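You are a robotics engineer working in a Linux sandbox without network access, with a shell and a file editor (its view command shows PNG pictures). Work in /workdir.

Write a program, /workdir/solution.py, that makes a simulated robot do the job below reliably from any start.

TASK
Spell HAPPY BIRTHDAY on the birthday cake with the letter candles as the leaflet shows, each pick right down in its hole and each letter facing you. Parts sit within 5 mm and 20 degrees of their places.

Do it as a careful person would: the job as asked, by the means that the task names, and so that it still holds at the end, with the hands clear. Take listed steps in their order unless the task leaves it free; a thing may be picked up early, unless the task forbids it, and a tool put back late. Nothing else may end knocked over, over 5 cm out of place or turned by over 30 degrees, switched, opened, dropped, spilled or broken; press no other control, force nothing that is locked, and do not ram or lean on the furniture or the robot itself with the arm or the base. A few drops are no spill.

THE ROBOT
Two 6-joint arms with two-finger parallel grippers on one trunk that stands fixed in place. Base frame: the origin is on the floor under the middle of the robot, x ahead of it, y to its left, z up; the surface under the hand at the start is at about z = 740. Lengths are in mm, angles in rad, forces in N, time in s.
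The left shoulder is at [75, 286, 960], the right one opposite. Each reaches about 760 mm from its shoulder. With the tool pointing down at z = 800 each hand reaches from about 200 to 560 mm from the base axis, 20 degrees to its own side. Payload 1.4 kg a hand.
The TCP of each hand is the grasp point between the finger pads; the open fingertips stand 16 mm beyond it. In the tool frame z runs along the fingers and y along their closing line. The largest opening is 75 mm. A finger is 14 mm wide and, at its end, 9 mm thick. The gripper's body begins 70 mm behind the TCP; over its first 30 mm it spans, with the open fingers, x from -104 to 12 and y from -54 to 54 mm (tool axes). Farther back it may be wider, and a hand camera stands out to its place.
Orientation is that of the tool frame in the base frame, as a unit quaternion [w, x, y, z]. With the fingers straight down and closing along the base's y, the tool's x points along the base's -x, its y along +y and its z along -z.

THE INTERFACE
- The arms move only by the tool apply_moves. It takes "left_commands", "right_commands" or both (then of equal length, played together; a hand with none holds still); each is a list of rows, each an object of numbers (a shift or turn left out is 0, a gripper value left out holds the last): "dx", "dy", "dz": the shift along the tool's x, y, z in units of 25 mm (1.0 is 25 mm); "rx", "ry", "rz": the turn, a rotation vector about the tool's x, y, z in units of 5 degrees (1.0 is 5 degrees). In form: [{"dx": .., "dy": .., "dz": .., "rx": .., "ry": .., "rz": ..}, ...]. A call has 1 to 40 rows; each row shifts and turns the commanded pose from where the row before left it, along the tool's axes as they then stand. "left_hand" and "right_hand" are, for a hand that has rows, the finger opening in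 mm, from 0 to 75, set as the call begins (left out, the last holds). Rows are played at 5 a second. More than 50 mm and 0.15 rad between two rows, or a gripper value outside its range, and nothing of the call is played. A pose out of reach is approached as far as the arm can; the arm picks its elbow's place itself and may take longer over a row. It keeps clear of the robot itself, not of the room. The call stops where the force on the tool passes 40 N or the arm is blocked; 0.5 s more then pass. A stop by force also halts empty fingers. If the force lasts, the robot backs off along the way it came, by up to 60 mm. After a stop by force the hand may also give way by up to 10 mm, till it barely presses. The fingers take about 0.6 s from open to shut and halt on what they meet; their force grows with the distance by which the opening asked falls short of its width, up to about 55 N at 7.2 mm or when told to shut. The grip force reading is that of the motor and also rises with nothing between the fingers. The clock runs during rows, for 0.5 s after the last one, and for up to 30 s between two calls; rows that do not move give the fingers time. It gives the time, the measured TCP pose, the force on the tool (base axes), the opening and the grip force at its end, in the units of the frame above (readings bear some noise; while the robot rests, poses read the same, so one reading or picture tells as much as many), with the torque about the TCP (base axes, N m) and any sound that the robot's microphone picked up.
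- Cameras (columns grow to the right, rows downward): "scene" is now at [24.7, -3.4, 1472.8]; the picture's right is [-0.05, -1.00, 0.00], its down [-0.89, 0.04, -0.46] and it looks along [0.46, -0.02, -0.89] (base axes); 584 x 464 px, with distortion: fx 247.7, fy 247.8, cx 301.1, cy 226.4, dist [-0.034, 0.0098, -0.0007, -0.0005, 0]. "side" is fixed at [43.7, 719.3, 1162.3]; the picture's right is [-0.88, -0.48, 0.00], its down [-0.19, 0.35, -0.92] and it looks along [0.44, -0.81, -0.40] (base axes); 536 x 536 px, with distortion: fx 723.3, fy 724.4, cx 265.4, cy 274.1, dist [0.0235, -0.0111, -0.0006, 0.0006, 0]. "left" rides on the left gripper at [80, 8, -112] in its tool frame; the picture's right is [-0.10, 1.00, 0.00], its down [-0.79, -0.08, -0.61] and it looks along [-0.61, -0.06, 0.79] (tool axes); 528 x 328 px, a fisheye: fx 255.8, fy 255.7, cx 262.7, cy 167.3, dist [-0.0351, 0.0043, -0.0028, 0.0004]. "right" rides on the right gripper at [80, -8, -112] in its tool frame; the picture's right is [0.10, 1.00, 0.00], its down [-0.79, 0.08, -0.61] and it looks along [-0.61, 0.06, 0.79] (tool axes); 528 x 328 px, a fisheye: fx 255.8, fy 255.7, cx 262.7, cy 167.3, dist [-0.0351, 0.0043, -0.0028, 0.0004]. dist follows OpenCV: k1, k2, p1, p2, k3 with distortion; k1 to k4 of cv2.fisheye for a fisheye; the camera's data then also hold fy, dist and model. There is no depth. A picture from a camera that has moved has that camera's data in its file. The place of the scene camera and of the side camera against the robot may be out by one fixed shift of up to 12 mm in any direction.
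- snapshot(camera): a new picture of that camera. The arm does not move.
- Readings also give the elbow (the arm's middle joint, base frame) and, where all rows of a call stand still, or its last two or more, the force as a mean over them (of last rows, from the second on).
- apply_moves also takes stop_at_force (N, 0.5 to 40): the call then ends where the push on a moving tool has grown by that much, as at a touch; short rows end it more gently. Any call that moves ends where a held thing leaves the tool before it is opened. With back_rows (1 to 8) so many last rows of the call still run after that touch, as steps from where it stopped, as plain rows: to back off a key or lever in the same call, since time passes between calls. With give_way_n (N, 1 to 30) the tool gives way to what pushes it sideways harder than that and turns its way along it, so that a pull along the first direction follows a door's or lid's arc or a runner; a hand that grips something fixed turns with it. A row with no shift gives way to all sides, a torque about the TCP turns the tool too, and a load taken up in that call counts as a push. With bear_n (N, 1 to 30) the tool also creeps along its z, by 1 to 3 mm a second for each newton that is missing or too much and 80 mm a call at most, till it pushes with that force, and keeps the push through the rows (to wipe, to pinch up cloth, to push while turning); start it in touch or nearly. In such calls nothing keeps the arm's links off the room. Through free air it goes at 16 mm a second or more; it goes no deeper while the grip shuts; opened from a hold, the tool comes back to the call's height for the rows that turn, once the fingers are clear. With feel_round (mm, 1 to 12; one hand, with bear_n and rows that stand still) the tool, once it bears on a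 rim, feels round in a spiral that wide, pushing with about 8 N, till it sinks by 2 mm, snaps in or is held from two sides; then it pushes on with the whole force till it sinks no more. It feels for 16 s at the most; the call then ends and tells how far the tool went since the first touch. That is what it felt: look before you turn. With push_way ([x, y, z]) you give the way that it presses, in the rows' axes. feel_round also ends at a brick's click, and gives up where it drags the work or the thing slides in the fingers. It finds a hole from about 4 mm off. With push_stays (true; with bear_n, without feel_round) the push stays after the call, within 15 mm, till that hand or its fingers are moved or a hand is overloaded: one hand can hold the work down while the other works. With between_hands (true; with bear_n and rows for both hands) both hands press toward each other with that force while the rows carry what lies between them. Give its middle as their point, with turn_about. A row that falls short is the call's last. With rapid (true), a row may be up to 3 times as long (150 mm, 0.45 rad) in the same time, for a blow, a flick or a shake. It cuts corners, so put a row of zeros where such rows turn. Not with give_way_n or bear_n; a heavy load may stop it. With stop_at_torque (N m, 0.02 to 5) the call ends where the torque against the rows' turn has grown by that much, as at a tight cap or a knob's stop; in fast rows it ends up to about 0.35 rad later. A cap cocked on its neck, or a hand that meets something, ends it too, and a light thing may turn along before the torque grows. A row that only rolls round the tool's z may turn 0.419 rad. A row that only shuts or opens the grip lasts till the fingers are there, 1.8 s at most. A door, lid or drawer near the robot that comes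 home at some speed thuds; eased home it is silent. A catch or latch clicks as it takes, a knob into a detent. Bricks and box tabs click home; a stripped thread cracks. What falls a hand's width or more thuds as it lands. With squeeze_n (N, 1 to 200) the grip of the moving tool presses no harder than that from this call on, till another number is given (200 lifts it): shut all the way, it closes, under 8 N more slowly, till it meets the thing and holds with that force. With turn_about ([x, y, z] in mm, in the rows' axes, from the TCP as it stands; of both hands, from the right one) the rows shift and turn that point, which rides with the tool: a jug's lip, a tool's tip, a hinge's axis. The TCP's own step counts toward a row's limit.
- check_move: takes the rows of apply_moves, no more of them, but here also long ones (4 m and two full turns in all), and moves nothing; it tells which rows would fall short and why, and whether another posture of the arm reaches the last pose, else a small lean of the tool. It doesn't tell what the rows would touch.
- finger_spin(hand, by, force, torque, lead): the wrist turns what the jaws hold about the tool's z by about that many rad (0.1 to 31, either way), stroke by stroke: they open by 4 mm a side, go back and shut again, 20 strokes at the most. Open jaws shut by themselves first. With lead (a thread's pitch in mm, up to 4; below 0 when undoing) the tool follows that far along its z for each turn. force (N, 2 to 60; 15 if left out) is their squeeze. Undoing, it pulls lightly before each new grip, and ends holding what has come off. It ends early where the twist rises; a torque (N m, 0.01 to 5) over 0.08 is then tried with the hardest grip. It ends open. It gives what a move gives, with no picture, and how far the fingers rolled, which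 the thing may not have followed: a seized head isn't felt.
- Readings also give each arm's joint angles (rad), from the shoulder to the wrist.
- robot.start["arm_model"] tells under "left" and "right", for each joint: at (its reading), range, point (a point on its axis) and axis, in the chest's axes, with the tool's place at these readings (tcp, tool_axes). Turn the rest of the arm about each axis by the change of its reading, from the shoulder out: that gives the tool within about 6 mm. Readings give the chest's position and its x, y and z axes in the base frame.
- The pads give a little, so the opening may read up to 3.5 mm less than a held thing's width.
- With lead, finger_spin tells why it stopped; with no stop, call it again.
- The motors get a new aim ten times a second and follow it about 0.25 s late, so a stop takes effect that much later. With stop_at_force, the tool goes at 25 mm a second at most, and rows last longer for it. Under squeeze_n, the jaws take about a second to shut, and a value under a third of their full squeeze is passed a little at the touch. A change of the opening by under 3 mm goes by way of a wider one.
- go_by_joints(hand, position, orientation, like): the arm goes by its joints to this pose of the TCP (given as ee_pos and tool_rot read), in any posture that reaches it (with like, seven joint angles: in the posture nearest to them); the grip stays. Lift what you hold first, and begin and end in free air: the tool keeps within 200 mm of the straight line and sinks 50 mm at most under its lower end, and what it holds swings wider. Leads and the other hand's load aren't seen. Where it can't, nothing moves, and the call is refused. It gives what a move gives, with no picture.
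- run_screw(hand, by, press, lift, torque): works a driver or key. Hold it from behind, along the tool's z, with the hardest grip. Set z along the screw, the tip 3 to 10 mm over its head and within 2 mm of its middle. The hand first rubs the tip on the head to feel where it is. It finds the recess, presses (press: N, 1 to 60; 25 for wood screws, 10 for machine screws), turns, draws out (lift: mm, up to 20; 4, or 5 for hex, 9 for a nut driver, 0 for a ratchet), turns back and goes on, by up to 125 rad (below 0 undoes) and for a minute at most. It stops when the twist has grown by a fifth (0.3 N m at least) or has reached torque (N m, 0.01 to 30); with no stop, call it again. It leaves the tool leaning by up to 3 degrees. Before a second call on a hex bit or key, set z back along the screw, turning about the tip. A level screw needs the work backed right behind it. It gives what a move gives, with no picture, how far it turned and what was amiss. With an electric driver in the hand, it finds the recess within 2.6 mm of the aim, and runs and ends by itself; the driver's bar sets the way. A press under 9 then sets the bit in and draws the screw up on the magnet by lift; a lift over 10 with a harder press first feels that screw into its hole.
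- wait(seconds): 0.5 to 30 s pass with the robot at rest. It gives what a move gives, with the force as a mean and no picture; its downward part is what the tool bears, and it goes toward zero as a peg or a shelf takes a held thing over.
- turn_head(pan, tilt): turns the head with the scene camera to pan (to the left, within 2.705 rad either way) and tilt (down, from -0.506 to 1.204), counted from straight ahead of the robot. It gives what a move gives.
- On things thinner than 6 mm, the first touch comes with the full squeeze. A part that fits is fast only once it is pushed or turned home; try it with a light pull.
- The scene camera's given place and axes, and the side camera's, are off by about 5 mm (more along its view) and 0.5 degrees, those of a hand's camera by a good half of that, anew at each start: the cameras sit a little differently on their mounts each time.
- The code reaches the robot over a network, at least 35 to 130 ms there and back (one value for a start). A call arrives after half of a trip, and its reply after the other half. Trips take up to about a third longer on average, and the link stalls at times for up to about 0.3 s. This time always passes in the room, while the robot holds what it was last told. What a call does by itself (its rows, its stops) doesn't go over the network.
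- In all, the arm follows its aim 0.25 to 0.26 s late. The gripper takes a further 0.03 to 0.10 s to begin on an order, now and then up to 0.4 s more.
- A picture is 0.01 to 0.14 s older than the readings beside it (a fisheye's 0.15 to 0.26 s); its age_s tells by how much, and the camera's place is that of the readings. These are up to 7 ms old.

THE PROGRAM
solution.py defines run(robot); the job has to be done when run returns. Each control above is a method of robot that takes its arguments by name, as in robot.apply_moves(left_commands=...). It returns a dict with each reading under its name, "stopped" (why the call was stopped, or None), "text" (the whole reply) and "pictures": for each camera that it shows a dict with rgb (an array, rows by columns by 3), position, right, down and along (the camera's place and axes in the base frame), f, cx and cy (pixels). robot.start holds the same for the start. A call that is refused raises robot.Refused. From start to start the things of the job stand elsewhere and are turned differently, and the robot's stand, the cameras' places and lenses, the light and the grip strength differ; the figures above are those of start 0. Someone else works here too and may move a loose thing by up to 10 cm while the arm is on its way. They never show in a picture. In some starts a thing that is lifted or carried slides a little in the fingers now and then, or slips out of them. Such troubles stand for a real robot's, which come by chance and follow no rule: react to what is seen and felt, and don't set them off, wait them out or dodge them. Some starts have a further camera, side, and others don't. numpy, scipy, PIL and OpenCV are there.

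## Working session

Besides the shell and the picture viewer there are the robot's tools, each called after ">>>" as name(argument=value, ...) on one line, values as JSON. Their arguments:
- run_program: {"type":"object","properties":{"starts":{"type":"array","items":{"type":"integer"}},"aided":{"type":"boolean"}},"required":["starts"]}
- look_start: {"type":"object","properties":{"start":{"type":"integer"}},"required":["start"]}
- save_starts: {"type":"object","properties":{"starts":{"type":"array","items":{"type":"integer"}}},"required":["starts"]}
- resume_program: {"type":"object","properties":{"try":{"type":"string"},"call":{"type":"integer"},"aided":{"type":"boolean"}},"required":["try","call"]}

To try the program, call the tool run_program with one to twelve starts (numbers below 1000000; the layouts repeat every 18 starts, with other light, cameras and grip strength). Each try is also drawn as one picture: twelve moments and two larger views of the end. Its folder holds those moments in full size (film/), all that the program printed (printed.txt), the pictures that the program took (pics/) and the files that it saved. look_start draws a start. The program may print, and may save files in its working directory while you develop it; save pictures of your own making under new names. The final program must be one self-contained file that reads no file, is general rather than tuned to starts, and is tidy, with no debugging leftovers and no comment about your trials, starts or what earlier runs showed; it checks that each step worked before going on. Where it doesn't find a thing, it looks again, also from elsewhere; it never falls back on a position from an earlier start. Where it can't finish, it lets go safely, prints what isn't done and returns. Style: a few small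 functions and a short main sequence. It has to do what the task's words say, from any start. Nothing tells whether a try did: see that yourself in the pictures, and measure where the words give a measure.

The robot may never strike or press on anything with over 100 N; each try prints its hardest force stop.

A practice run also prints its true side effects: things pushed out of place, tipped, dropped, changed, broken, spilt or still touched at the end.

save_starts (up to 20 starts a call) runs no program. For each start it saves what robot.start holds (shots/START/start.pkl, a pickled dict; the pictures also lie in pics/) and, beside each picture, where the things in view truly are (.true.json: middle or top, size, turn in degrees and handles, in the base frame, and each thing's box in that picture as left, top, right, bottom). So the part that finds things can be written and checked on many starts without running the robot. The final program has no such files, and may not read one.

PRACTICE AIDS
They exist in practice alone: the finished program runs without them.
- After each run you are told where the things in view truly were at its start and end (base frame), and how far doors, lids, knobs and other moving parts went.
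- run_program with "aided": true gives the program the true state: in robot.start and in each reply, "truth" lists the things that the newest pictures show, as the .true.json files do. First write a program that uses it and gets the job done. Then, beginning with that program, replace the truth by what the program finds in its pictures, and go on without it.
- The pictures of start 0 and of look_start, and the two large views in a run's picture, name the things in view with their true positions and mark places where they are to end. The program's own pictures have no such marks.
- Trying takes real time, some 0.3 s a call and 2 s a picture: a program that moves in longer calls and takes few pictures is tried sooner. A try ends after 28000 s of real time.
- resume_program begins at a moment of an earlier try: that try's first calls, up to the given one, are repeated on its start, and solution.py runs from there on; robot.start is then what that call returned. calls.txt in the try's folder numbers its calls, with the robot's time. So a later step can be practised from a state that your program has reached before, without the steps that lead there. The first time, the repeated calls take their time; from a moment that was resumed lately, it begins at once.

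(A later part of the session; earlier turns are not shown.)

>>> run_program(starts=[228,229,230,231,232,233,234,235,236,237,238,239])

```text
start 228: the program ran to its end; ended at 794 s after 567 calls; force stops 0; side effects: none; picture: runs/030_start228/film.png
truly, at the start (base frame, mm): birthday cake middle [380.0, 91.0, 785.0], turned -92.0 degrees; red letter candle middle [446.0, -152.0, 779.0], turned -96.0 degrees; yellow letter candle middle [397.0, 319.0, 779.0], turned -62.0 degrees; blue letter candle middle [435.0, 398.0, 779.0], turned -62.0 degrees; blue letter candle middle [519.0, -132.0, 779.0], turned -96.0 degrees; green letter candle middle [373.0, 365.0, 779.0], turned -62.0 degrees; orange letter candle middle [460.0, 352.0, 779.0], turned -62.0 degrees; purple letter candle middle [435.0, -254.0, 779.0], turned -96.0 degrees; teal letter candle middle [349.0, 411.0, 779.0], turned -62.0 degrees; pink letter candle middle [507.0, -236.0, 779.0], turned -96.0 degrees; red letter candle middle [410.0, 444.0, 779.0], turned -62.0 degrees; brown letter candle middle [453.0, -99.0, 779.0], turned -96.0 degrees; yellow letter candle middle [513.0, -184.0, 779.0], turned -96.0 degrees; green letter candle middle [441.0, -202.0, 779.0], turned -96.0 degrees; pale candle block middle [418.0, 388.0, 755.0], turned -62.0 degrees; dark candle block middle [494.0, -182.0, 755.0], turned -96.0 degrees
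truly, at the end (base frame, mm): birthday cake middle [380.0, 91.0, 785.0], turned -92.0 degrees; red letter candle middle [350.0, 78.0, 807.0], turned -92.0 degrees; yellow letter candle middle [408.0, 117.0, 807.0], turned -92.0 degrees; blue letter candle middle [407.0, 91.0, 807.0], turned -92.0 degrees; blue letter candle middle [406.0, 64.0, 807.0], turned -92.0 degrees; green letter candle middle [404.0, 37.0, 807.0], turned -92.0 degrees; orange letter candle middle [353.0, 186.0, 807.0], turned -92.0 degrees; purple letter candle middle [352.0, 159.0, 807.0], turned -91.0 degrees; teal letter candle middle [351.0, 133.0, 807.0], turned -92.0 degrees; pink letter candle middle [351.0, 105.0, 807.0], turned -92.0 degrees; red letter candle middle [407.0, 144.0, 807.0], turned -92.0 degrees; brown letter candle middle [349.0, 53.0, 807.0], turned -92.0 degrees; yellow letter candle middle [348.0, 25.0, 807.0], turned -91.0 degrees; green letter candle middle [347.0, -1.0, 807.0], turned -91.0 degrees; pale candle block middle [418.0, 388.0, 755.0], turned -62.0 degrees
The cake reads HAPPY BIRTHDAY.

start 229: the program ran to its end; ended at 1036 s after 668 calls; force stops 0; side effects: none; picture: runs/030_start229/film.png
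truly, at the start (base frame, mm): birthday cake middle [346.0, 74.0, 785.0], turned 161.0 degrees; red letter candle middle [365.0, -311.0, 779.0], turned -53.0 degrees; yellow letter candle middle [240.0, 349.0, 779.0], turned -107.0 degrees; blue letter candle middle [323.0, 378.0, 779.0], turned -107.0 degrees; blue letter candle middle [405.0, -246.0, 779.0], turned -53.0 degrees; green letter candle middle [256.0, 398.0, 779.0], turned -107.0 degrees; orange letter candle middle [308.0, 328.0, 779.0], turned -107.0 degrees; purple letter candle middle [427.0, -393.0, 779.0], turned -53.0 degrees; teal letter candle middle [272.0, 448.0, 779.0], turned -107.0 degrees; pink letter candle middle [467.0, -330.0, 779.0], turned -53.0 degrees; red letter candle middle [338.0, 427.0, 779.0], turned -107.0 degrees; brown letter candle middle [334.0, -268.0, 779.0], turned -53.0 degrees; yellow letter candle middle [436.0, -288.0, 779.0], turned -53.0 degrees; green letter candle middle [396.0, -351.0, 779.0], turned -53.0 degrees; dark candle block middle [421.0, -300.0, 755.0], turned -53.0 degrees; pale candle block middle [304.0, 383.0, 755.0], turned -107.0 degrees
truly, at the end (base frame, mm): birthday cake middle [382.0, 16.0, 785.0], turned -93.0 degrees; red letter candle middle [352.0, 5.0, 807.0], turned -94.0 degrees; yellow letter candle middle [411.0, 42.0, 807.0], turned -93.0 degrees; blue letter candle middle [409.0, 16.0, 807.0], turned -93.0 degrees; blue letter candle middle [408.0, -11.0, 807.0], turned -93.0 degrees; green letter candle middle [406.0, -37.0, 807.0], turned -93.0 degrees; orange letter candle middle [357.0, 112.0, 807.0], turned -93.0 degrees; purple letter candle middle [356.0, 83.0, 807.0], turned -93.0 degrees; teal letter candle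 middle [354.0, 59.0, 807.0], turned -94.0 degrees; pink letter candle middle [353.0, 32.0, 807.0], turned -92.0 degrees; red letter candle middle [411.0, 69.0, 807.0], turned -93.0 degrees; brown letter candle middle [351.0, -23.0, 807.0], turned -93.0 degrees; yellow letter candle middle [349.0, -49.0, 807.0], turned -93.0 degrees; green letter candle middle [348.0, -74.0, 807.0], turned -94.0 degrees; pale candle block middle [303.0, 382.0, 755.0], turned -107.0 degrees; dark candle block middle [421.0, -300.0, 755.0], turned -53.0 degrees
The cake reads HAPPY BIRTHDAY.

start 230: the program ran to its end; ended at 897 s after 616 calls; force stops 0; side effects: none; picture: runs/030_start230/film.png
truly, at the start (base frame, mm): birthday cake middle [350.0, 91.0, 785.0], turned 35.0 degrees; red letter candle middle [327.0, -203.0, 779.0], turned -85.0 degrees; yellow letter candle middle [394.0, 373.0, 779.0], turned -99.0 degrees; blue letter candle middle [472.0, 414.0, 779.0], turned -99.0 degrees; blue letter candle middle [395.0, -170.0, 779.0], turned -85.0 degrees; green letter candle middle [402.0, 425.0, 779.0], turned -99.0 degrees; orange letter candle middle [465.0, 362.0, 779.0], turned -99.0 degrees; purple letter candle middle [336.0, -305.0, 779.0], turned -85.0 degrees; teal letter candle middle [411.0, 476.0, 779.0], turned -99.0 degrees; pink letter candle middle [403.0, -274.0, 779.0], turned -85.0 degrees; red letter candle middle [480.0, 465.0, 779.0], turned -99.0 degrees; brown letter candle middle [323.0, -150.0, 779.0], turned -85.0 degrees; yellow letter candle middle [399.0, -222.0, 779.0], turned -85.0 degrees; green letter candle middle [331.0, -254.0, 779.0], turned -85.0 degrees; dark candle block middle [380.0, -224.0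, 755.0], turned -85.0 degrees; candle leaflet middle [636.0, 37.0, 873.0], turned -87.0 degrees
truly, at the end (base frame, mm): birthday cake middle [412.0, 45.0, 785.0], turned -93.0 degrees; red letter candle middle [381.0, 33.0, 807.0], turned -93.0 degrees; yellow letter candle middle [440.0, 70.0, 807.0], turned -93.0 degrees; blue letter candle middle [439.0, 45.0, 807.0], turned -93.0 degrees; blue letter candle middle [437.0, 18.0, 807.0], turned -93.0 degrees; green letter candle middle [435.0, -8.0, 807.0], turned -93.0 degrees; orange letter candle middle [386.0, 141.0, 807.0], turned -93.0 degrees; purple letter candle middle [386.0, 112.0, 807.0], turned -93.0 degrees; teal letter candle middle [384.0, 88.0, 807.0], turned -93.0 degrees; pink letter candle middle [381.0, 61.0, 807.0], turned -94.0 degrees; red letter candle middle [442.0, 97.0, 807.0], turned -94.0 degrees; brown letter candle middle [379.0, 8.0, 807.0], turned -93.0 degrees; yellow letter candle middle [377.0, -19.0, 807.0], turned -93.0 degrees; green letter candle middle [377.0, -46.0, 807.0], turned -98.0 degrees; pale candle block middle [452.0, 416.0, 755.0], turned -99.0 degrees; dark candle block middle [379.0, -224.0, 755.0], turned -85.0 degrees
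The cake reads HAPPY BIRTHDAY.

start 231: the program ran to its end; ended at 867 s after 644 calls; force stops 0; side effects: none; picture: runs/030_start231/film.png
truly, at the start (base frame, mm): birthday cake middle [338.0, 78.0, 785.0], turned -171.0 degrees; red letter candle middle [339.0, -286.0, 779.0], turned -61.0 degrees; yellow letter candle middle [277.0, 314.0, 779.0], turned -78.0 degrees; blue letter candle middle [336.0, 380.0, 779.0], turned -78.0 degrees; blue letter candle middle [388.0, -227.0, 779.0], turned -61.0 degrees; green letter candle middle [267.0, 365.0, 779.0], turned -78.0 degrees; orange letter candle middle [347.0, 329.0, 779.0], turned -78.0 degrees; purple letter candle middle [389.0, -376.0, 779.0], turned -61.0 degrees; teal letter candle middle [257.0, 416.0, 779.0], turned -78.0 degrees; pink letter candle middle [438.0, -319.0, 779.0], turned -61.0 degrees; red letter candle middle [325.0, 430.0, 779.0], turned -78.0 degrees; brown letter candle middle [314.0, -239.0, 779.0], turned -61.0 degrees; yellow letter candle middle [412.0, -273.0, 779.0], turned -61.0 degrees; green letter candle middle [364.0, -330.0, 779.0], turned -61.0 degrees; pale candle block middle [317.0, 375.0, 755.0], turned -78.0 degrees; candle leaflet middle [617.0, 84.0, 873.0], turned -92.0 degrees
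truly, at the end (base frame, mm): birthday cake middle [382.0, 28.0, 785.0], turned -95.0 degrees; red letter candle middle [352.0, 16.0, 807.0], turned -95.0 degrees; yellow letter candle middle [412.0, 51.0, 807.0], turned -95.0 degrees; blue letter candle middle [410.0, 26.0, 807.0], turned -95.0 degrees; blue letter candle middle [407.0, -1.0, 807.0], turned -95.0 degrees; green letter candle middle [404.0, -28.0, 807.0], turned -95.0 degrees; orange letter candle middle [361.0, 123.0, 807.0], turned -95.0 degrees; purple letter candle middle [357.0, 95.0, 807.0], turned -94.0 degrees; teal letter candle middle [356.0, 70.0, 807.0], turned -95.0 degrees; pink letter candle middle [354.0, 43.0, 807.0], turned -95.0 degrees; red letter candle middle [414.0, 79.0, 807.0], turned -95.0 degrees; brown letter candle middle [349.0, -9.0, 807.0], turned -95.0 degrees; yellow letter candle middle [347.0, -37.0, 807.0], turned -95.0 degrees; green letter candle middle [344.0, -63.0, 807.0], turned -95.0 degrees; pale candle block middle [317.0, 375.0, 755.0], turned -78.0 degrees; dark candle block middle [395.0, -283.0, 755.0], turned -61.0 degrees
The cake reads HAPPY BIRTHDAY.

start 232: the program ran to its end; ended at 859 s after 586 calls; force stops 0; side effects: none; picture: runs/030_start232/film.png
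truly, at the start (base frame, mm): birthday cake middle [398.0, -52.0, 785.0], turned -83.0 degrees; red letter candle middle [371.0, -319.0, 779.0], turned -94.0 degrees; yellow letter candle middle [342.0, 255.0, 779.0], turned -88.0 degrees; blue letter candle middle [410.0, 309.0, 779.0], turned -88.0 degrees; blue letter candle middle [443.0, -296.0, 779.0], turned -94.0 degrees; green letter candle middle [340.0, 307.0, 779.0], turned -88.0 degrees; orange letter candle middle [413.0, 257.0, 779.0], turned -88.0 degrees; purple letter candle middle [364.0, -422.0, 779.0], turned -94.0 degrees; teal letter candle middle [339.0, 359.0, 779.0], turned -88.0 degrees; pink letter candle middle [436.0, -400.0, 779.0], turned -94.0 degrees; red letter candle middle [408.0, 361.0, 779.0], turned -88.0 degrees; brown letter candle middle [375.0, -266.0, 779.0], turned -94.0 degrees; yellow letter candle middle [439.0, -348.0, 779.0], turned -94.0 degrees; green letter candle middle [367.0, -370.0, 779.0], turned -94.0 degrees; dark candle block middle [420.0, -348.0, 755.0], turned -94.0 degrees; pale candle block middle [391.0, 308.0, 755.0], turned -88.0 degrees
truly, at the end (base frame, mm): birthday cake middle [398.0, 21.0, 785.0], turned -89.0 degrees; red letter candle middle [368.0, 6.0, 807.0], turned -88.0 degrees; yellow letter candle middle [425.0, 48.0, 807.0], turned -89.0 degrees; blue letter candle middle [424.0, 22.0, 807.0], turned -90.0 degrees; blue letter candle middle [424.0, -4.0, 807.0], turned -89.0 degrees; green letter candle middle [426.0, -32.0, 807.0], turned -89.0 degrees; orange letter candle middle [366.0, 114.0, 807.0], turned -89.0 degrees; purple letter candle middle [367.0, 86.0, 807.0], turned -89.0 degrees; teal letter candle middle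 [368.0, 61.0, 807.0], turned -89.0 degrees; pink letter candle middle [368.0, 33.0, 807.0], turned -90.0 degrees; red letter candle middle [423.0, 74.0, 807.0], turned -90.0 degrees; brown letter candle middle [367.0, -19.0, 807.0], turned -89.0 degrees; yellow letter candle middle [369.0, -47.0, 807.0], turned -89.0 degrees; green letter candle middle [368.0, -73.0, 807.0], turned -93.0 degrees; dark candle block middle [420.0, -347.0, 755.0], turned -94.0 degrees; pale candle block middle [390.0, 308.0, 755.0], turned -88.0 degrees
The cake reads HAPPY BIRTHDAY.

start 233: the program ran to its end; ended at 940 s after 646 calls; force stops 0; side effects: none; picture: runs/030_start233/film.png
truly, at the start (base frame, mm): birthday cake middle [322.0, -96.0, 785.0], turned -97.0 degrees; red letter candle middle [420.0, -436.0, 779.0], turned -110.0 degrees; yellow letter candle middle [223.0, 157.0, 779.0], turned -97.0 degrees; blue letter candle middle [300.0, 201.0, 779.0], turned -97.0 degrees; blue letter candle middle [496.0, -434.0, 779.0], turned -110.0 degrees; green letter candle middle [229.0, 209.0, 779.0], turned -97.0 degrees; orange letter candle middle [294.0, 149.0, 779.0], turned -97.0 degrees; purple letter candle middle [385.0, -532.0, 779.0], turned -110.0 degrees; teal letter candle middle [236.0, 260.0, 779.0], turned -97.0 degrees; pink letter candle middle [460.0, -532.0, 779.0], turned -110.0 degrees; red letter candle middle [305.0, 252.0, 779.0], turned -97.0 degrees; brown letter candle middle [439.0, -386.0, 779.0], turned -110.0 degrees; yellow letter candle middle [477.0, -483.0, 779.0], turned -110.0 degrees; green letter candle middle [403.0, -483.0, 779.0], turned -110.0 degrees; dark candle block middle [459.0, -477.0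, 755.0], turned -110.0 degrees; pale candle block middle [280.0, 202.0, 755.0], turned -97.0 degrees
truly, at the end (base frame, mm): birthday cake middle [384.0, -71.0, 785.0], turned -89.0 degrees; red letter candle middle [353.0, -85.0, 807.0], turned -89.0 degrees; yellow letter candle middle [410.0, -43.0, 807.0], turned -89.0 degrees; blue letter candle middle [411.0, -69.0, 807.0], turned -89.0 degrees; blue letter candle middle [411.0, -96.0, 807.0], turned -89.0 degrees; green letter candle middle [411.0, -122.0, 807.0], turned -89.0 degrees; orange letter candle middle [353.0, 23.0, 807.0], turned -89.0 degrees; purple letter candle middle [353.0, -4.0, 807.0], turned -88.0 degrees; teal letter candle middle [353.0, -30.0, 807.0], turned -89.0 degrees; pink letter candle middle [354.0, -58.0, 807.0], turned -88.0 degrees; red letter candle middle [410.0, -16.0, 807.0], turned -90.0 degrees; brown letter candle middle [354.0, -110.0, 807.0], turned -89.0 degrees; yellow letter candle middle [355.0, -137.0, 807.0], turned -90.0 degrees; green letter candle middle [354.0, -164.0, 807.0], turned -90.0 degrees; dark candle block middle [459.0, -477.0, 755.0], turned -110.0 degrees; pale candle block middle [310.0, 202.0, 755.0], turned -98.0 degrees
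The cake reads HAPPY BIRTHDAY.

start 234: the program ran to its end; ended at 862 s after 583 calls; force stops 0; side effects: none; picture: runs/030_start234/film.png
truly, at the start (base frame, mm): birthday cake middle [384.0, -18.0, 785.0], turned -19.0 degrees; red letter candle middle [383.0, -320.0, 779.0], turned -80.0 degrees; yellow letter candle middle [360.0, 226.0, 779.0], turned -83.0 degrees; blue letter candle middle [424.0, 287.0, 779.0], turned -83.0 degrees; blue letter candle middle [447.0, -280.0, 779.0], turned -80.0 degrees; green letter candle middle [354.0, 278.0, 779.0], turned -83.0 degrees; orange letter candle middle [431.0, 235.0, 779.0], turned -83.0 degrees; purple letter candle middle [401.0, -421.0, 779.0], turned -80.0 degrees; teal letter candle middle [348.0, 330.0, 779.0], turned -83.0 degrees; pink letter candle middle [465.0, -383.0, 779.0], turned -80.0 degrees; red letter candle middle [417.0, 338.0, 779.0], turned -83.0 degrees; brown letter candle middle [374.0, -267.0, 779.0], turned -80.0 degrees; yellow letter candle middle [456.0, -332.0, 779.0], turned -80.0 degrees; green letter candle middle [392.0, -370.0, 779.0], turned -80.0 degrees; dark candle block middle [437.0, -336.0, 755.0], turned -80.0 degrees; pale candle block middle [404.0, 284.0, 755.0], turned -83.0 degrees
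truly, at the end (base frame, mm): birthday cake middle [411.0, -9.0, 785.0], turned -86.0 degrees; red letter candle middle [383.0, -24.0, 807.0], turned -86.0 degrees; yellow letter candle middle [437.0, 20.0, 807.0], turned -87.0 degrees; blue letter candle middle [438.0, -6.0, 807.0], turned -86.0 degrees; blue letter candle middle [440.0, -32.0, 807.0], turned -87.0 degrees; green letter candle middle [441.0, -59.0, 807.0], turned -86.0 degrees; orange letter candle middle [376.0, 83.0, 807.0], turned -86.0 degrees; purple letter candle middle [376.0, 54.0, 807.0], turned -85.0 degrees; teal letter candle middle [379.0, 30.0, 807.0], turned -87.0 degrees; pink letter candle middle [381.0, 2.0, 807.0], turned -86.0 degrees; red letter candle middle [435.0, 47.0, 807.0], turned -86.0 degrees; brown letter candle middle [384.0, -50.0, 807.0], turned -87.0 degrees; yellow letter candle middle [386.0, -77.0, 807.0], turned -86.0 degrees; green letter candle middle [388.0, -104.0, 807.0], turned -87.0 degrees; dark candle block middle [437.0, -336.0, 755.0], turned -80.0 degrees; pale candle block middle [405.0, 284.0, 755.0], turned -83.0 degrees
The cake reads HAPPY BIRTHDAY.

start 235: the program ran to its end; ended at 916 s after 690 calls; force stops 0; side effects: none; picture: runs/030_start235/film.png
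truly, at the start (base frame, mm): birthday cake middle [484.0, -6.0, 785.0], turned 69.0 degrees; red letter candle middle [450.0, -325.0, 779.0], turned -84.0 degrees; yellow letter candle middle [399.0, 274.0, 779.0], turned -106.0 degrees; blue letter candle middle [481.0, 305.0, 779.0], turned -106.0 degrees; blue letter candle middle [518.0, -291.0, 779.0], turned -84.0 degrees; green letter candle middle [413.0, 324.0, 779.0], turned -106.0 degrees; orange letter candle middle [467.0, 254.0, 779.0], turned -106.0 degrees; purple letter candle middle [461.0, -427.0, 779.0], turned -84.0 degrees; teal letter candle middle [428.0, 374.0, 779.0], turned -106.0 degrees; pink letter candle middle [528.0, -394.0, 779.0], turned -84.0 degrees; red letter candle middle [495.0, 355.0, 779.0], turned -106.0 degrees; brown letter candle middle [446.0, -272.0, 779.0], turned -84.0 degrees; yellow letter candle middle [522.0, -343.0, 779.0], turned -84.0 degrees; green letter candle middle [456.0, -376.0, 779.0], turned -84.0 degrees; dark candle block middle [503.0, -345.0, 755.0], turned -84.0 degrees; pale candle block middle [462.0, 309.0, 755.0], turned -106.0 degrees
truly, at the end (base frame, mm): birthday cake middle [376.0, -6.0, 785.0], turned -88.0 degrees; red letter candle middle [347.0, -21.0, 807.0], turned -88.0 degrees; yellow letter candle middle [403.0, 21.0, 807.0], turned -88.0 degrees; blue letter candle middle [404.0, -4.0, 807.0], turned -88.0 degrees; blue letter candle middle [404.0, -31.0, 807.0], turned -88.0 degrees; green letter candle middle [406.0, -59.0, 807.0], turned -88.0 degrees; orange letter candle middle [344.0, 86.0, 807.0], turned -88.0 degrees; purple letter candle middle [344.0, 60.0, 807.0], turned -90.0 degrees; teal letter candle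 middle [345.0, 33.0, 807.0], turned -88.0 degrees; pink letter candle middle [346.0, 6.0, 807.0], turned -88.0 degrees; red letter candle middle [402.0, 48.0, 807.0], turned -88.0 degrees; brown letter candle middle [347.0, -46.0, 807.0], turned -88.0 degrees; yellow letter candle middle [348.0, -72.0, 807.0], turned -88.0 degrees; green letter candle middle [349.0, -100.0, 807.0], turned -89.0 degrees; pale candle block middle [462.0, 310.0, 755.0], turned -106.0 degrees; dark candle block middle [502.0, -345.0, 755.0], turned -84.0 degrees
The cake reads HAPPY BIRTHDAY.

start 236: the program ran to its end; ended at 946 s after 636 calls; force stops 0; side effects: none; picture: runs/030_start236/film.png
truly, at the start (base frame, mm): birthday cake middle [471.0, 18.0, 785.0], turned 79.0 degrees; red letter candle middle [505.0, -304.0, 779.0], turned -88.0 degrees; yellow letter candle middle [452.0, 281.0, 779.0], turned -81.0 degrees; blue letter candle middle [514.0, 344.0, 779.0], turned -81.0 degrees; blue letter candle middle [574.0, -273.0, 779.0], turned -87.0 degrees; green letter candle middle [444.0, 332.0, 779.0], turned -81.0 degrees; orange letter candle middle [523.0, 292.0, 779.0], turned -81.0 degrees; purple letter candle middle [509.0, -406.0, 779.0], turned -88.0 degrees; teal letter candle middle [436.0, 384.0, 779.0], turned -81.0 degrees; pink letter candle middle [578.0, -377.0, 779.0], turned -88.0 degrees; red letter candle middle [505.0, 395.0, 779.0], turned -81.0 degrees; brown letter candle middle [503.0, -250.0, 779.0], turned -87.0 degrees; yellow letter candle middle [576.0, -325.0, 779.0], turned -88.0 degrees; green letter candle middle [507.0, -354.0, 779.0], turned -88.0 degrees; pale candle block middle [494.0, 340.0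, 755.0], turned -81.0 degrees; dark candle block middle [556.0, -327.0, 755.0], turned -88.0 degrees
truly, at the end (base frame, mm): birthday cake middle [398.0, -6.0, 785.0], turned -92.0 degrees; red letter candle middle [367.0, -19.0, 807.0], turned -92.0 degrees; yellow letter candle middle [426.0, 19.0, 807.0], turned -92.0 degrees; blue letter candle middle [425.0, -6.0, 807.0], turned -92.0 degrees; blue letter candle middle [423.0, -32.0, 807.0], turned -92.0 degrees; green letter candle middle [424.0, -60.0, 807.0], turned -92.0 degrees; orange letter candle middle [370.0, 88.0, 807.0], turned -92.0 degrees; purple letter candle middle [370.0, 60.0, 807.0], turned -92.0 degrees; teal letter candle middle [369.0, 35.0, 807.0], turned -92.0 degrees; pink letter candle middle [368.0, 7.0, 807.0], turned -91.0 degrees; red letter candle middle [425.0, 46.0, 807.0], turned -92.0 degrees; brown letter candle middle [366.0, -44.0, 807.0], turned -92.0 degrees; yellow letter candle middle [366.0, -72.0, 807.0], turned -92.0 degrees; green letter candle middle [365.0, -98.0, 807.0], turned -93.0 degrees; pale candle block middle [494.0, 340.0, 755.0], turned -81.0 degrees; dark candle block middle [530.0, -322.0, 755.0], turned -84.0 degrees
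The cake reads HAPPY BIRTHDAY.

start 237: the program ran to its end; ended at 904 s after 619 calls; force stops 0; side effects: none; picture: runs/030_start237/film.png
truly, at the start (base frame, mm): birthday cake middle [450.0, -30.0, 785.0], turned -25.0 degrees; red letter candle middle [408.0, -295.0, 779.0], turned -98.0 degrees; yellow letter candle middle [448.0, 214.0, 779.0], turned -60.0 degrees; blue letter candle middle [483.0, 294.0, 779.0], turned -60.0 degrees; blue letter candle middle [482.0, -278.0, 779.0], turned -98.0 degrees; green letter candle middle [422.0, 259.0, 779.0], turned -60.0 degrees; orange letter candle middle [510.0, 250.0, 779.0], turned -60.0 degrees; purple letter candle middle [394.0, -397.0, 779.0], turned -98.0 degrees; teal letter candle middle [396.0, 304.0, 779.0], turned -60.0 degrees; pink letter candle middle [467.0, -381.0, 779.0], turned -98.0 degrees; red letter candle middle [456.0, 339.0, 779.0], turned -60.0 degrees; brown letter candle middle [417.0, -242.0, 779.0], turned -98.0 degrees; yellow letter candle middle [474.0, -329.0, 779.0], turned -98.0 degrees; green letter candle middle [401.0, -345.0, 779.0], turned -98.0 degrees; dark candle block middle [455.0, -327.0, 755.0], turned -98.0 degrees; pale candle block middle [466.0, 284.0, 755.0], turned -60.0 degrees
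truly, at the end (base frame, mm): birthday cake middle [391.0, -3.0, 785.0], turned -87.0 degrees; red letter candle middle [362.0, -18.0, 807.0], turned -87.0 degrees; yellow letter candle middle [417.0, 26.0, 807.0], turned -88.0 degrees; blue letter candle middle [418.0, -1.0, 807.0], turned -87.0 degrees; blue letter candle middle [419.0, -27.0, 807.0], turned -87.0 degrees; green letter candle middle [420.0, -54.0, 807.0], turned -88.0 degrees; orange letter candle middle [357.0, 90.0, 807.0], turned -88.0 degrees; purple letter candle middle [359.0, 61.0, 807.0], turned -88.0 degrees; teal letter candle middle [360.0, 36.0, 807.0], turned -88.0 degrees; pink letter candle middle [361.0, 9.0, 807.0], turned -87.0 degrees; red letter candle middle [415.0, 52.0, 807.0], turned -88.0 degrees; brown letter candle middle [364.0, -43.0, 807.0], turned -88.0 degrees; yellow letter candle middle [365.0, -71.0, 807.0], turned -87.0 degrees; green letter candle middle [366.0, -96.0, 807.0], turned -88.0 degrees; dark candle block middle [455.0, -327.0, 755.0], turned -98.0 degrees; pale candle block middle [466.0, 283.0, 755.0], turned -60.0 degrees
The cake reads HAPPY BIRTHDAY.

start 238: the program ran to its end; ended at 917 s after 669 calls; force stops 0; side effects: none; picture: runs/030_start238/film.png
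truly, at the start (base frame, mm): birthday cake middle [443.0, -52.0, 785.0], turned 72.0 degrees; red letter candle middle [412.0, -319.0, 779.0], turned -84.0 degrees; yellow letter candle middle [391.0, 205.0, 779.0], turned -92.0 degrees; blue letter candle middle [463.0, 255.0, 779.0], turned -92.0 degrees; blue letter candle middle [479.0, -285.0, 779.0], turned -84.0 degrees; green letter candle middle [393.0, 257.0, 779.0], turned -92.0 degrees; orange letter candle middle [462.0, 203.0, 779.0], turned -92.0 degrees; purple letter candle middle [423.0, -422.0, 779.0], turned -84.0 degrees; teal letter candle middle [395.0, 309.0, 779.0], turned -92.0 degrees; pink letter candle middle [490.0, -388.0, 779.0], turned -84.0 degrees; red letter candle middle [465.0, 307.0, 779.0], turned -92.0 degrees; brown letter candle middle [407.0, -266.0, 779.0], turned -84.0 degrees; yellow letter candle middle [484.0, -336.0, 779.0], turned -84.0 degrees; green letter candle middle [418.0, -370.0, 779.0], turned -84.0 degrees; pale candle block middle [443.0, 255.0, 755.0], turned -92.0 degrees; dark candle block middle [465.0, -339.0, 755.0], turned -84.0 degrees
truly, at the end (base frame, mm): birthday cake middle [397.0, -35.0, 785.0], turned -88.0 degrees; red letter candle middle [367.0, -49.0, 807.0], turned -88.0 degrees; yellow letter candle middle [424.0, -8.0, 807.0], turned -88.0 degrees; blue letter candle middle [425.0, -33.0, 807.0], turned -88.0 degrees; blue letter candle middle [425.0, -59.0, 807.0], turned -89.0 degrees; green letter candle middle [427.0, -87.0, 807.0], turned -88.0 degrees; orange letter candle middle [364.0, 58.0, 807.0], turned -88.0 degrees; purple letter candle middle [366.0, 30.0, 807.0], turned -88.0 degrees; teal letter candle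 middle [366.0, 5.0, 807.0], turned -88.0 degrees; pink letter candle middle [367.0, -22.0, 807.0], turned -88.0 degrees; red letter candle middle [423.0, 20.0, 807.0], turned -88.0 degrees; brown letter candle middle [369.0, -75.0, 807.0], turned -88.0 degrees; yellow letter candle middle [370.0, -103.0, 807.0], turned -88.0 degrees; green letter candle middle [370.0, -129.0, 807.0], turned -88.0 degrees; dark candle block middle [465.0, -339.0, 755.0], turned -84.0 degrees; pale candle block middle [443.0, 255.0, 755.0], turned -92.0 degrees
The cake reads HAPPY BIRTHDAY.

start 239: the program ran to its end; ended at 940 s after 642 calls; force stops 0; side effects: none; picture: runs/030_start239/film.png
truly, at the start (base frame, mm): birthday cake middle [472.0, 40.0, 785.0], turned 173.0 degrees; red letter candle middle [530.0, -263.0, 779.0], turned -87.0 degrees; yellow letter candle middle [371.0, 267.0, 779.0], turned -107.0 degrees; blue letter candle middle [454.0, 297.0, 779.0], turned -107.0 degrees; blue letter candle middle [599.0, -231.0, 779.0], turned -87.0 degrees; green letter candle middle [386.0, 317.0, 779.0], turned -107.0 degrees; orange letter candle middle [439.0, 247.0, 779.0], turned -107.0 degrees; purple letter candle middle [536.0, -365.0, 779.0], turned -87.0 degrees; teal letter candle middle [401.0, 367.0, 779.0], turned -107.0 degrees; pink letter candle middle [605.0, -335.0, 779.0], turned -87.0 degrees; red letter candle middle [468.0, 347.0, 779.0], turned -107.0 degrees; brown letter candle middle [528.0, -209.0, 779.0], turned -87.0 degrees; yellow letter candle middle [602.0, -283.0, 779.0], turned -87.0 degrees; green letter candle middle [533.0, -313.0, 779.0], turned -87.0 degrees; pale candle block middle [434.0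, 302.0, 755.0], turned -107.0 degrees; dark candle block middle [582.0, -285.0, 755.0], turned -87.0 degrees
truly, at the end (base frame, mm): birthday cake middle [418.0, 2.0, 785.0], turned -88.0 degrees; red letter candle middle [389.0, -13.0, 807.0], turned -88.0 degrees; yellow letter candle middle [443.0, 30.0, 807.0], turned -88.0 degrees; blue letter candle middle [445.0, 4.0, 807.0], turned -88.0 degrees; blue letter candle middle [446.0, -22.0, 807.0], turned -89.0 degrees; green letter candle middle [447.0, -49.0, 807.0], turned -88.0 degrees; orange letter candle middle [384.0, 95.0, 807.0], turned -88.0 degrees; purple letter candle middle [386.0, 66.0, 807.0], turned -88.0 degrees; teal letter candle middle [386.0, 41.0, 807.0], turned -87.0 degrees; pink letter candle middle [387.0, 14.0, 807.0], turned -88.0 degrees; red letter candle middle [443.0, 57.0, 807.0], turned -88.0 degrees; brown letter candle middle [389.0, -38.0, 807.0], turned -89.0 degrees; yellow letter candle middle [390.0, -66.0, 807.0], turned -88.0 degrees; green letter candle middle [390.0, -91.0, 807.0], turned -88.0 degrees; pale candle block middle [434.0, 302.0, 755.0], turned -106.0 degrees; dark candle block middle [562.0, -283.0, 755.0], turned -83.0 degrees
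The cake reads HAPPY BIRTHDAY.
```

```bash
cd /workdir; head -5 runs/030_start229/calls.txt | cut -c1-200; echo; for d in runs/029_* runs/030_* runs/024_*; do echo "$d $(grep -ciE 'thud|left the tool|leaves|slip|stopp|blocked|refus' $d/calls.txt) $(grep -c 'snapshot' $d/calls.txt) $(ls $d/pics | grep -c png)"; done; ls runs/030_start230/pics | tail -8
```

```text
1 4.5 s apply_moves
2 4.8 s snapshot
3 6.0 s check_move
4 10.8 s apply_moves
5 11.9 s wait

runs/029_start222 0 113 117
runs/029_start223 0 117 121
runs/029_start224 0 116 120
runs/029_start225 0 102 106
runs/029_start226 0 109 113
runs/029_start227 0 108 112
runs/030_start228 0 99 103
runs/030_start229 0 114 118
runs/030_start230 0 108 112
runs/030_start231 0 105 109
runs/030_start232 0 102 106
runs/030_start233 0 109 113
runs/030_start234 0 102 106
runs/030_start235 0 109 113
runs/030_start236 0 109 113
runs/030_start237 0 107 111
runs/030_start238 0 108 112
runs/030_start239 0 111 115
runs/024_start216 0 100 0
runs/024_start217 0 111 0
runs/024_start218 0 143 0
runs/024_start219 0 100 0
runs/024_start220 0 109 0
runs/024_start221 0 111 0
654_right.json
654_right.png
657_scene.json
657_scene.png
661_left.json
661_left.png
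666_right.json
666_right.pngls: cannot access 'runs/024_start216/pics': No such file or directory
ls: cannot access 'runs/024_start217/pics': No such file or directory
ls: cannot access 'runs/024_start218/pics': No such file or directory
ls: cannot access 'runs/024_start219/pics': No such file or directory
ls: cannot access 'runs/024_start220/pics': No such file or directory
ls: cannot access 'runs/024_start221/pics': No such file or directory
```

```bash
cd /workdir && python - <<'P'
import glob, cv2, numpy as np
tiles=[]
for d in sorted(glob.glob('runs/029_*')+glob.glob('runs/030_*')):
    f=sorted(glob.glob(d+'/pics/*_left.png'))[-1]
    im=cv2.imread(f)[10:230,110:440]
    im=cv2.resize(im,None,fx=1.15,fy=1.15,interpolation=cv2.INTER_CUBIC)
    cv2.putText(im,d[-3:],(4,16),0,0.6,(0,255,255),2)
    tiles.append(im)
while len(tiles)%4: tiles.append(np.zeros_like(tiles[0]))
cv2.imwrite('ends18.png',np.vstack([np.hstack(tiles[i:i+4]) for i in range(0,len(tiles),4)]))
P
df -h /workdir | tail -1
```

```text
/dev/vda        252G  4.2G   78G   6% /
```

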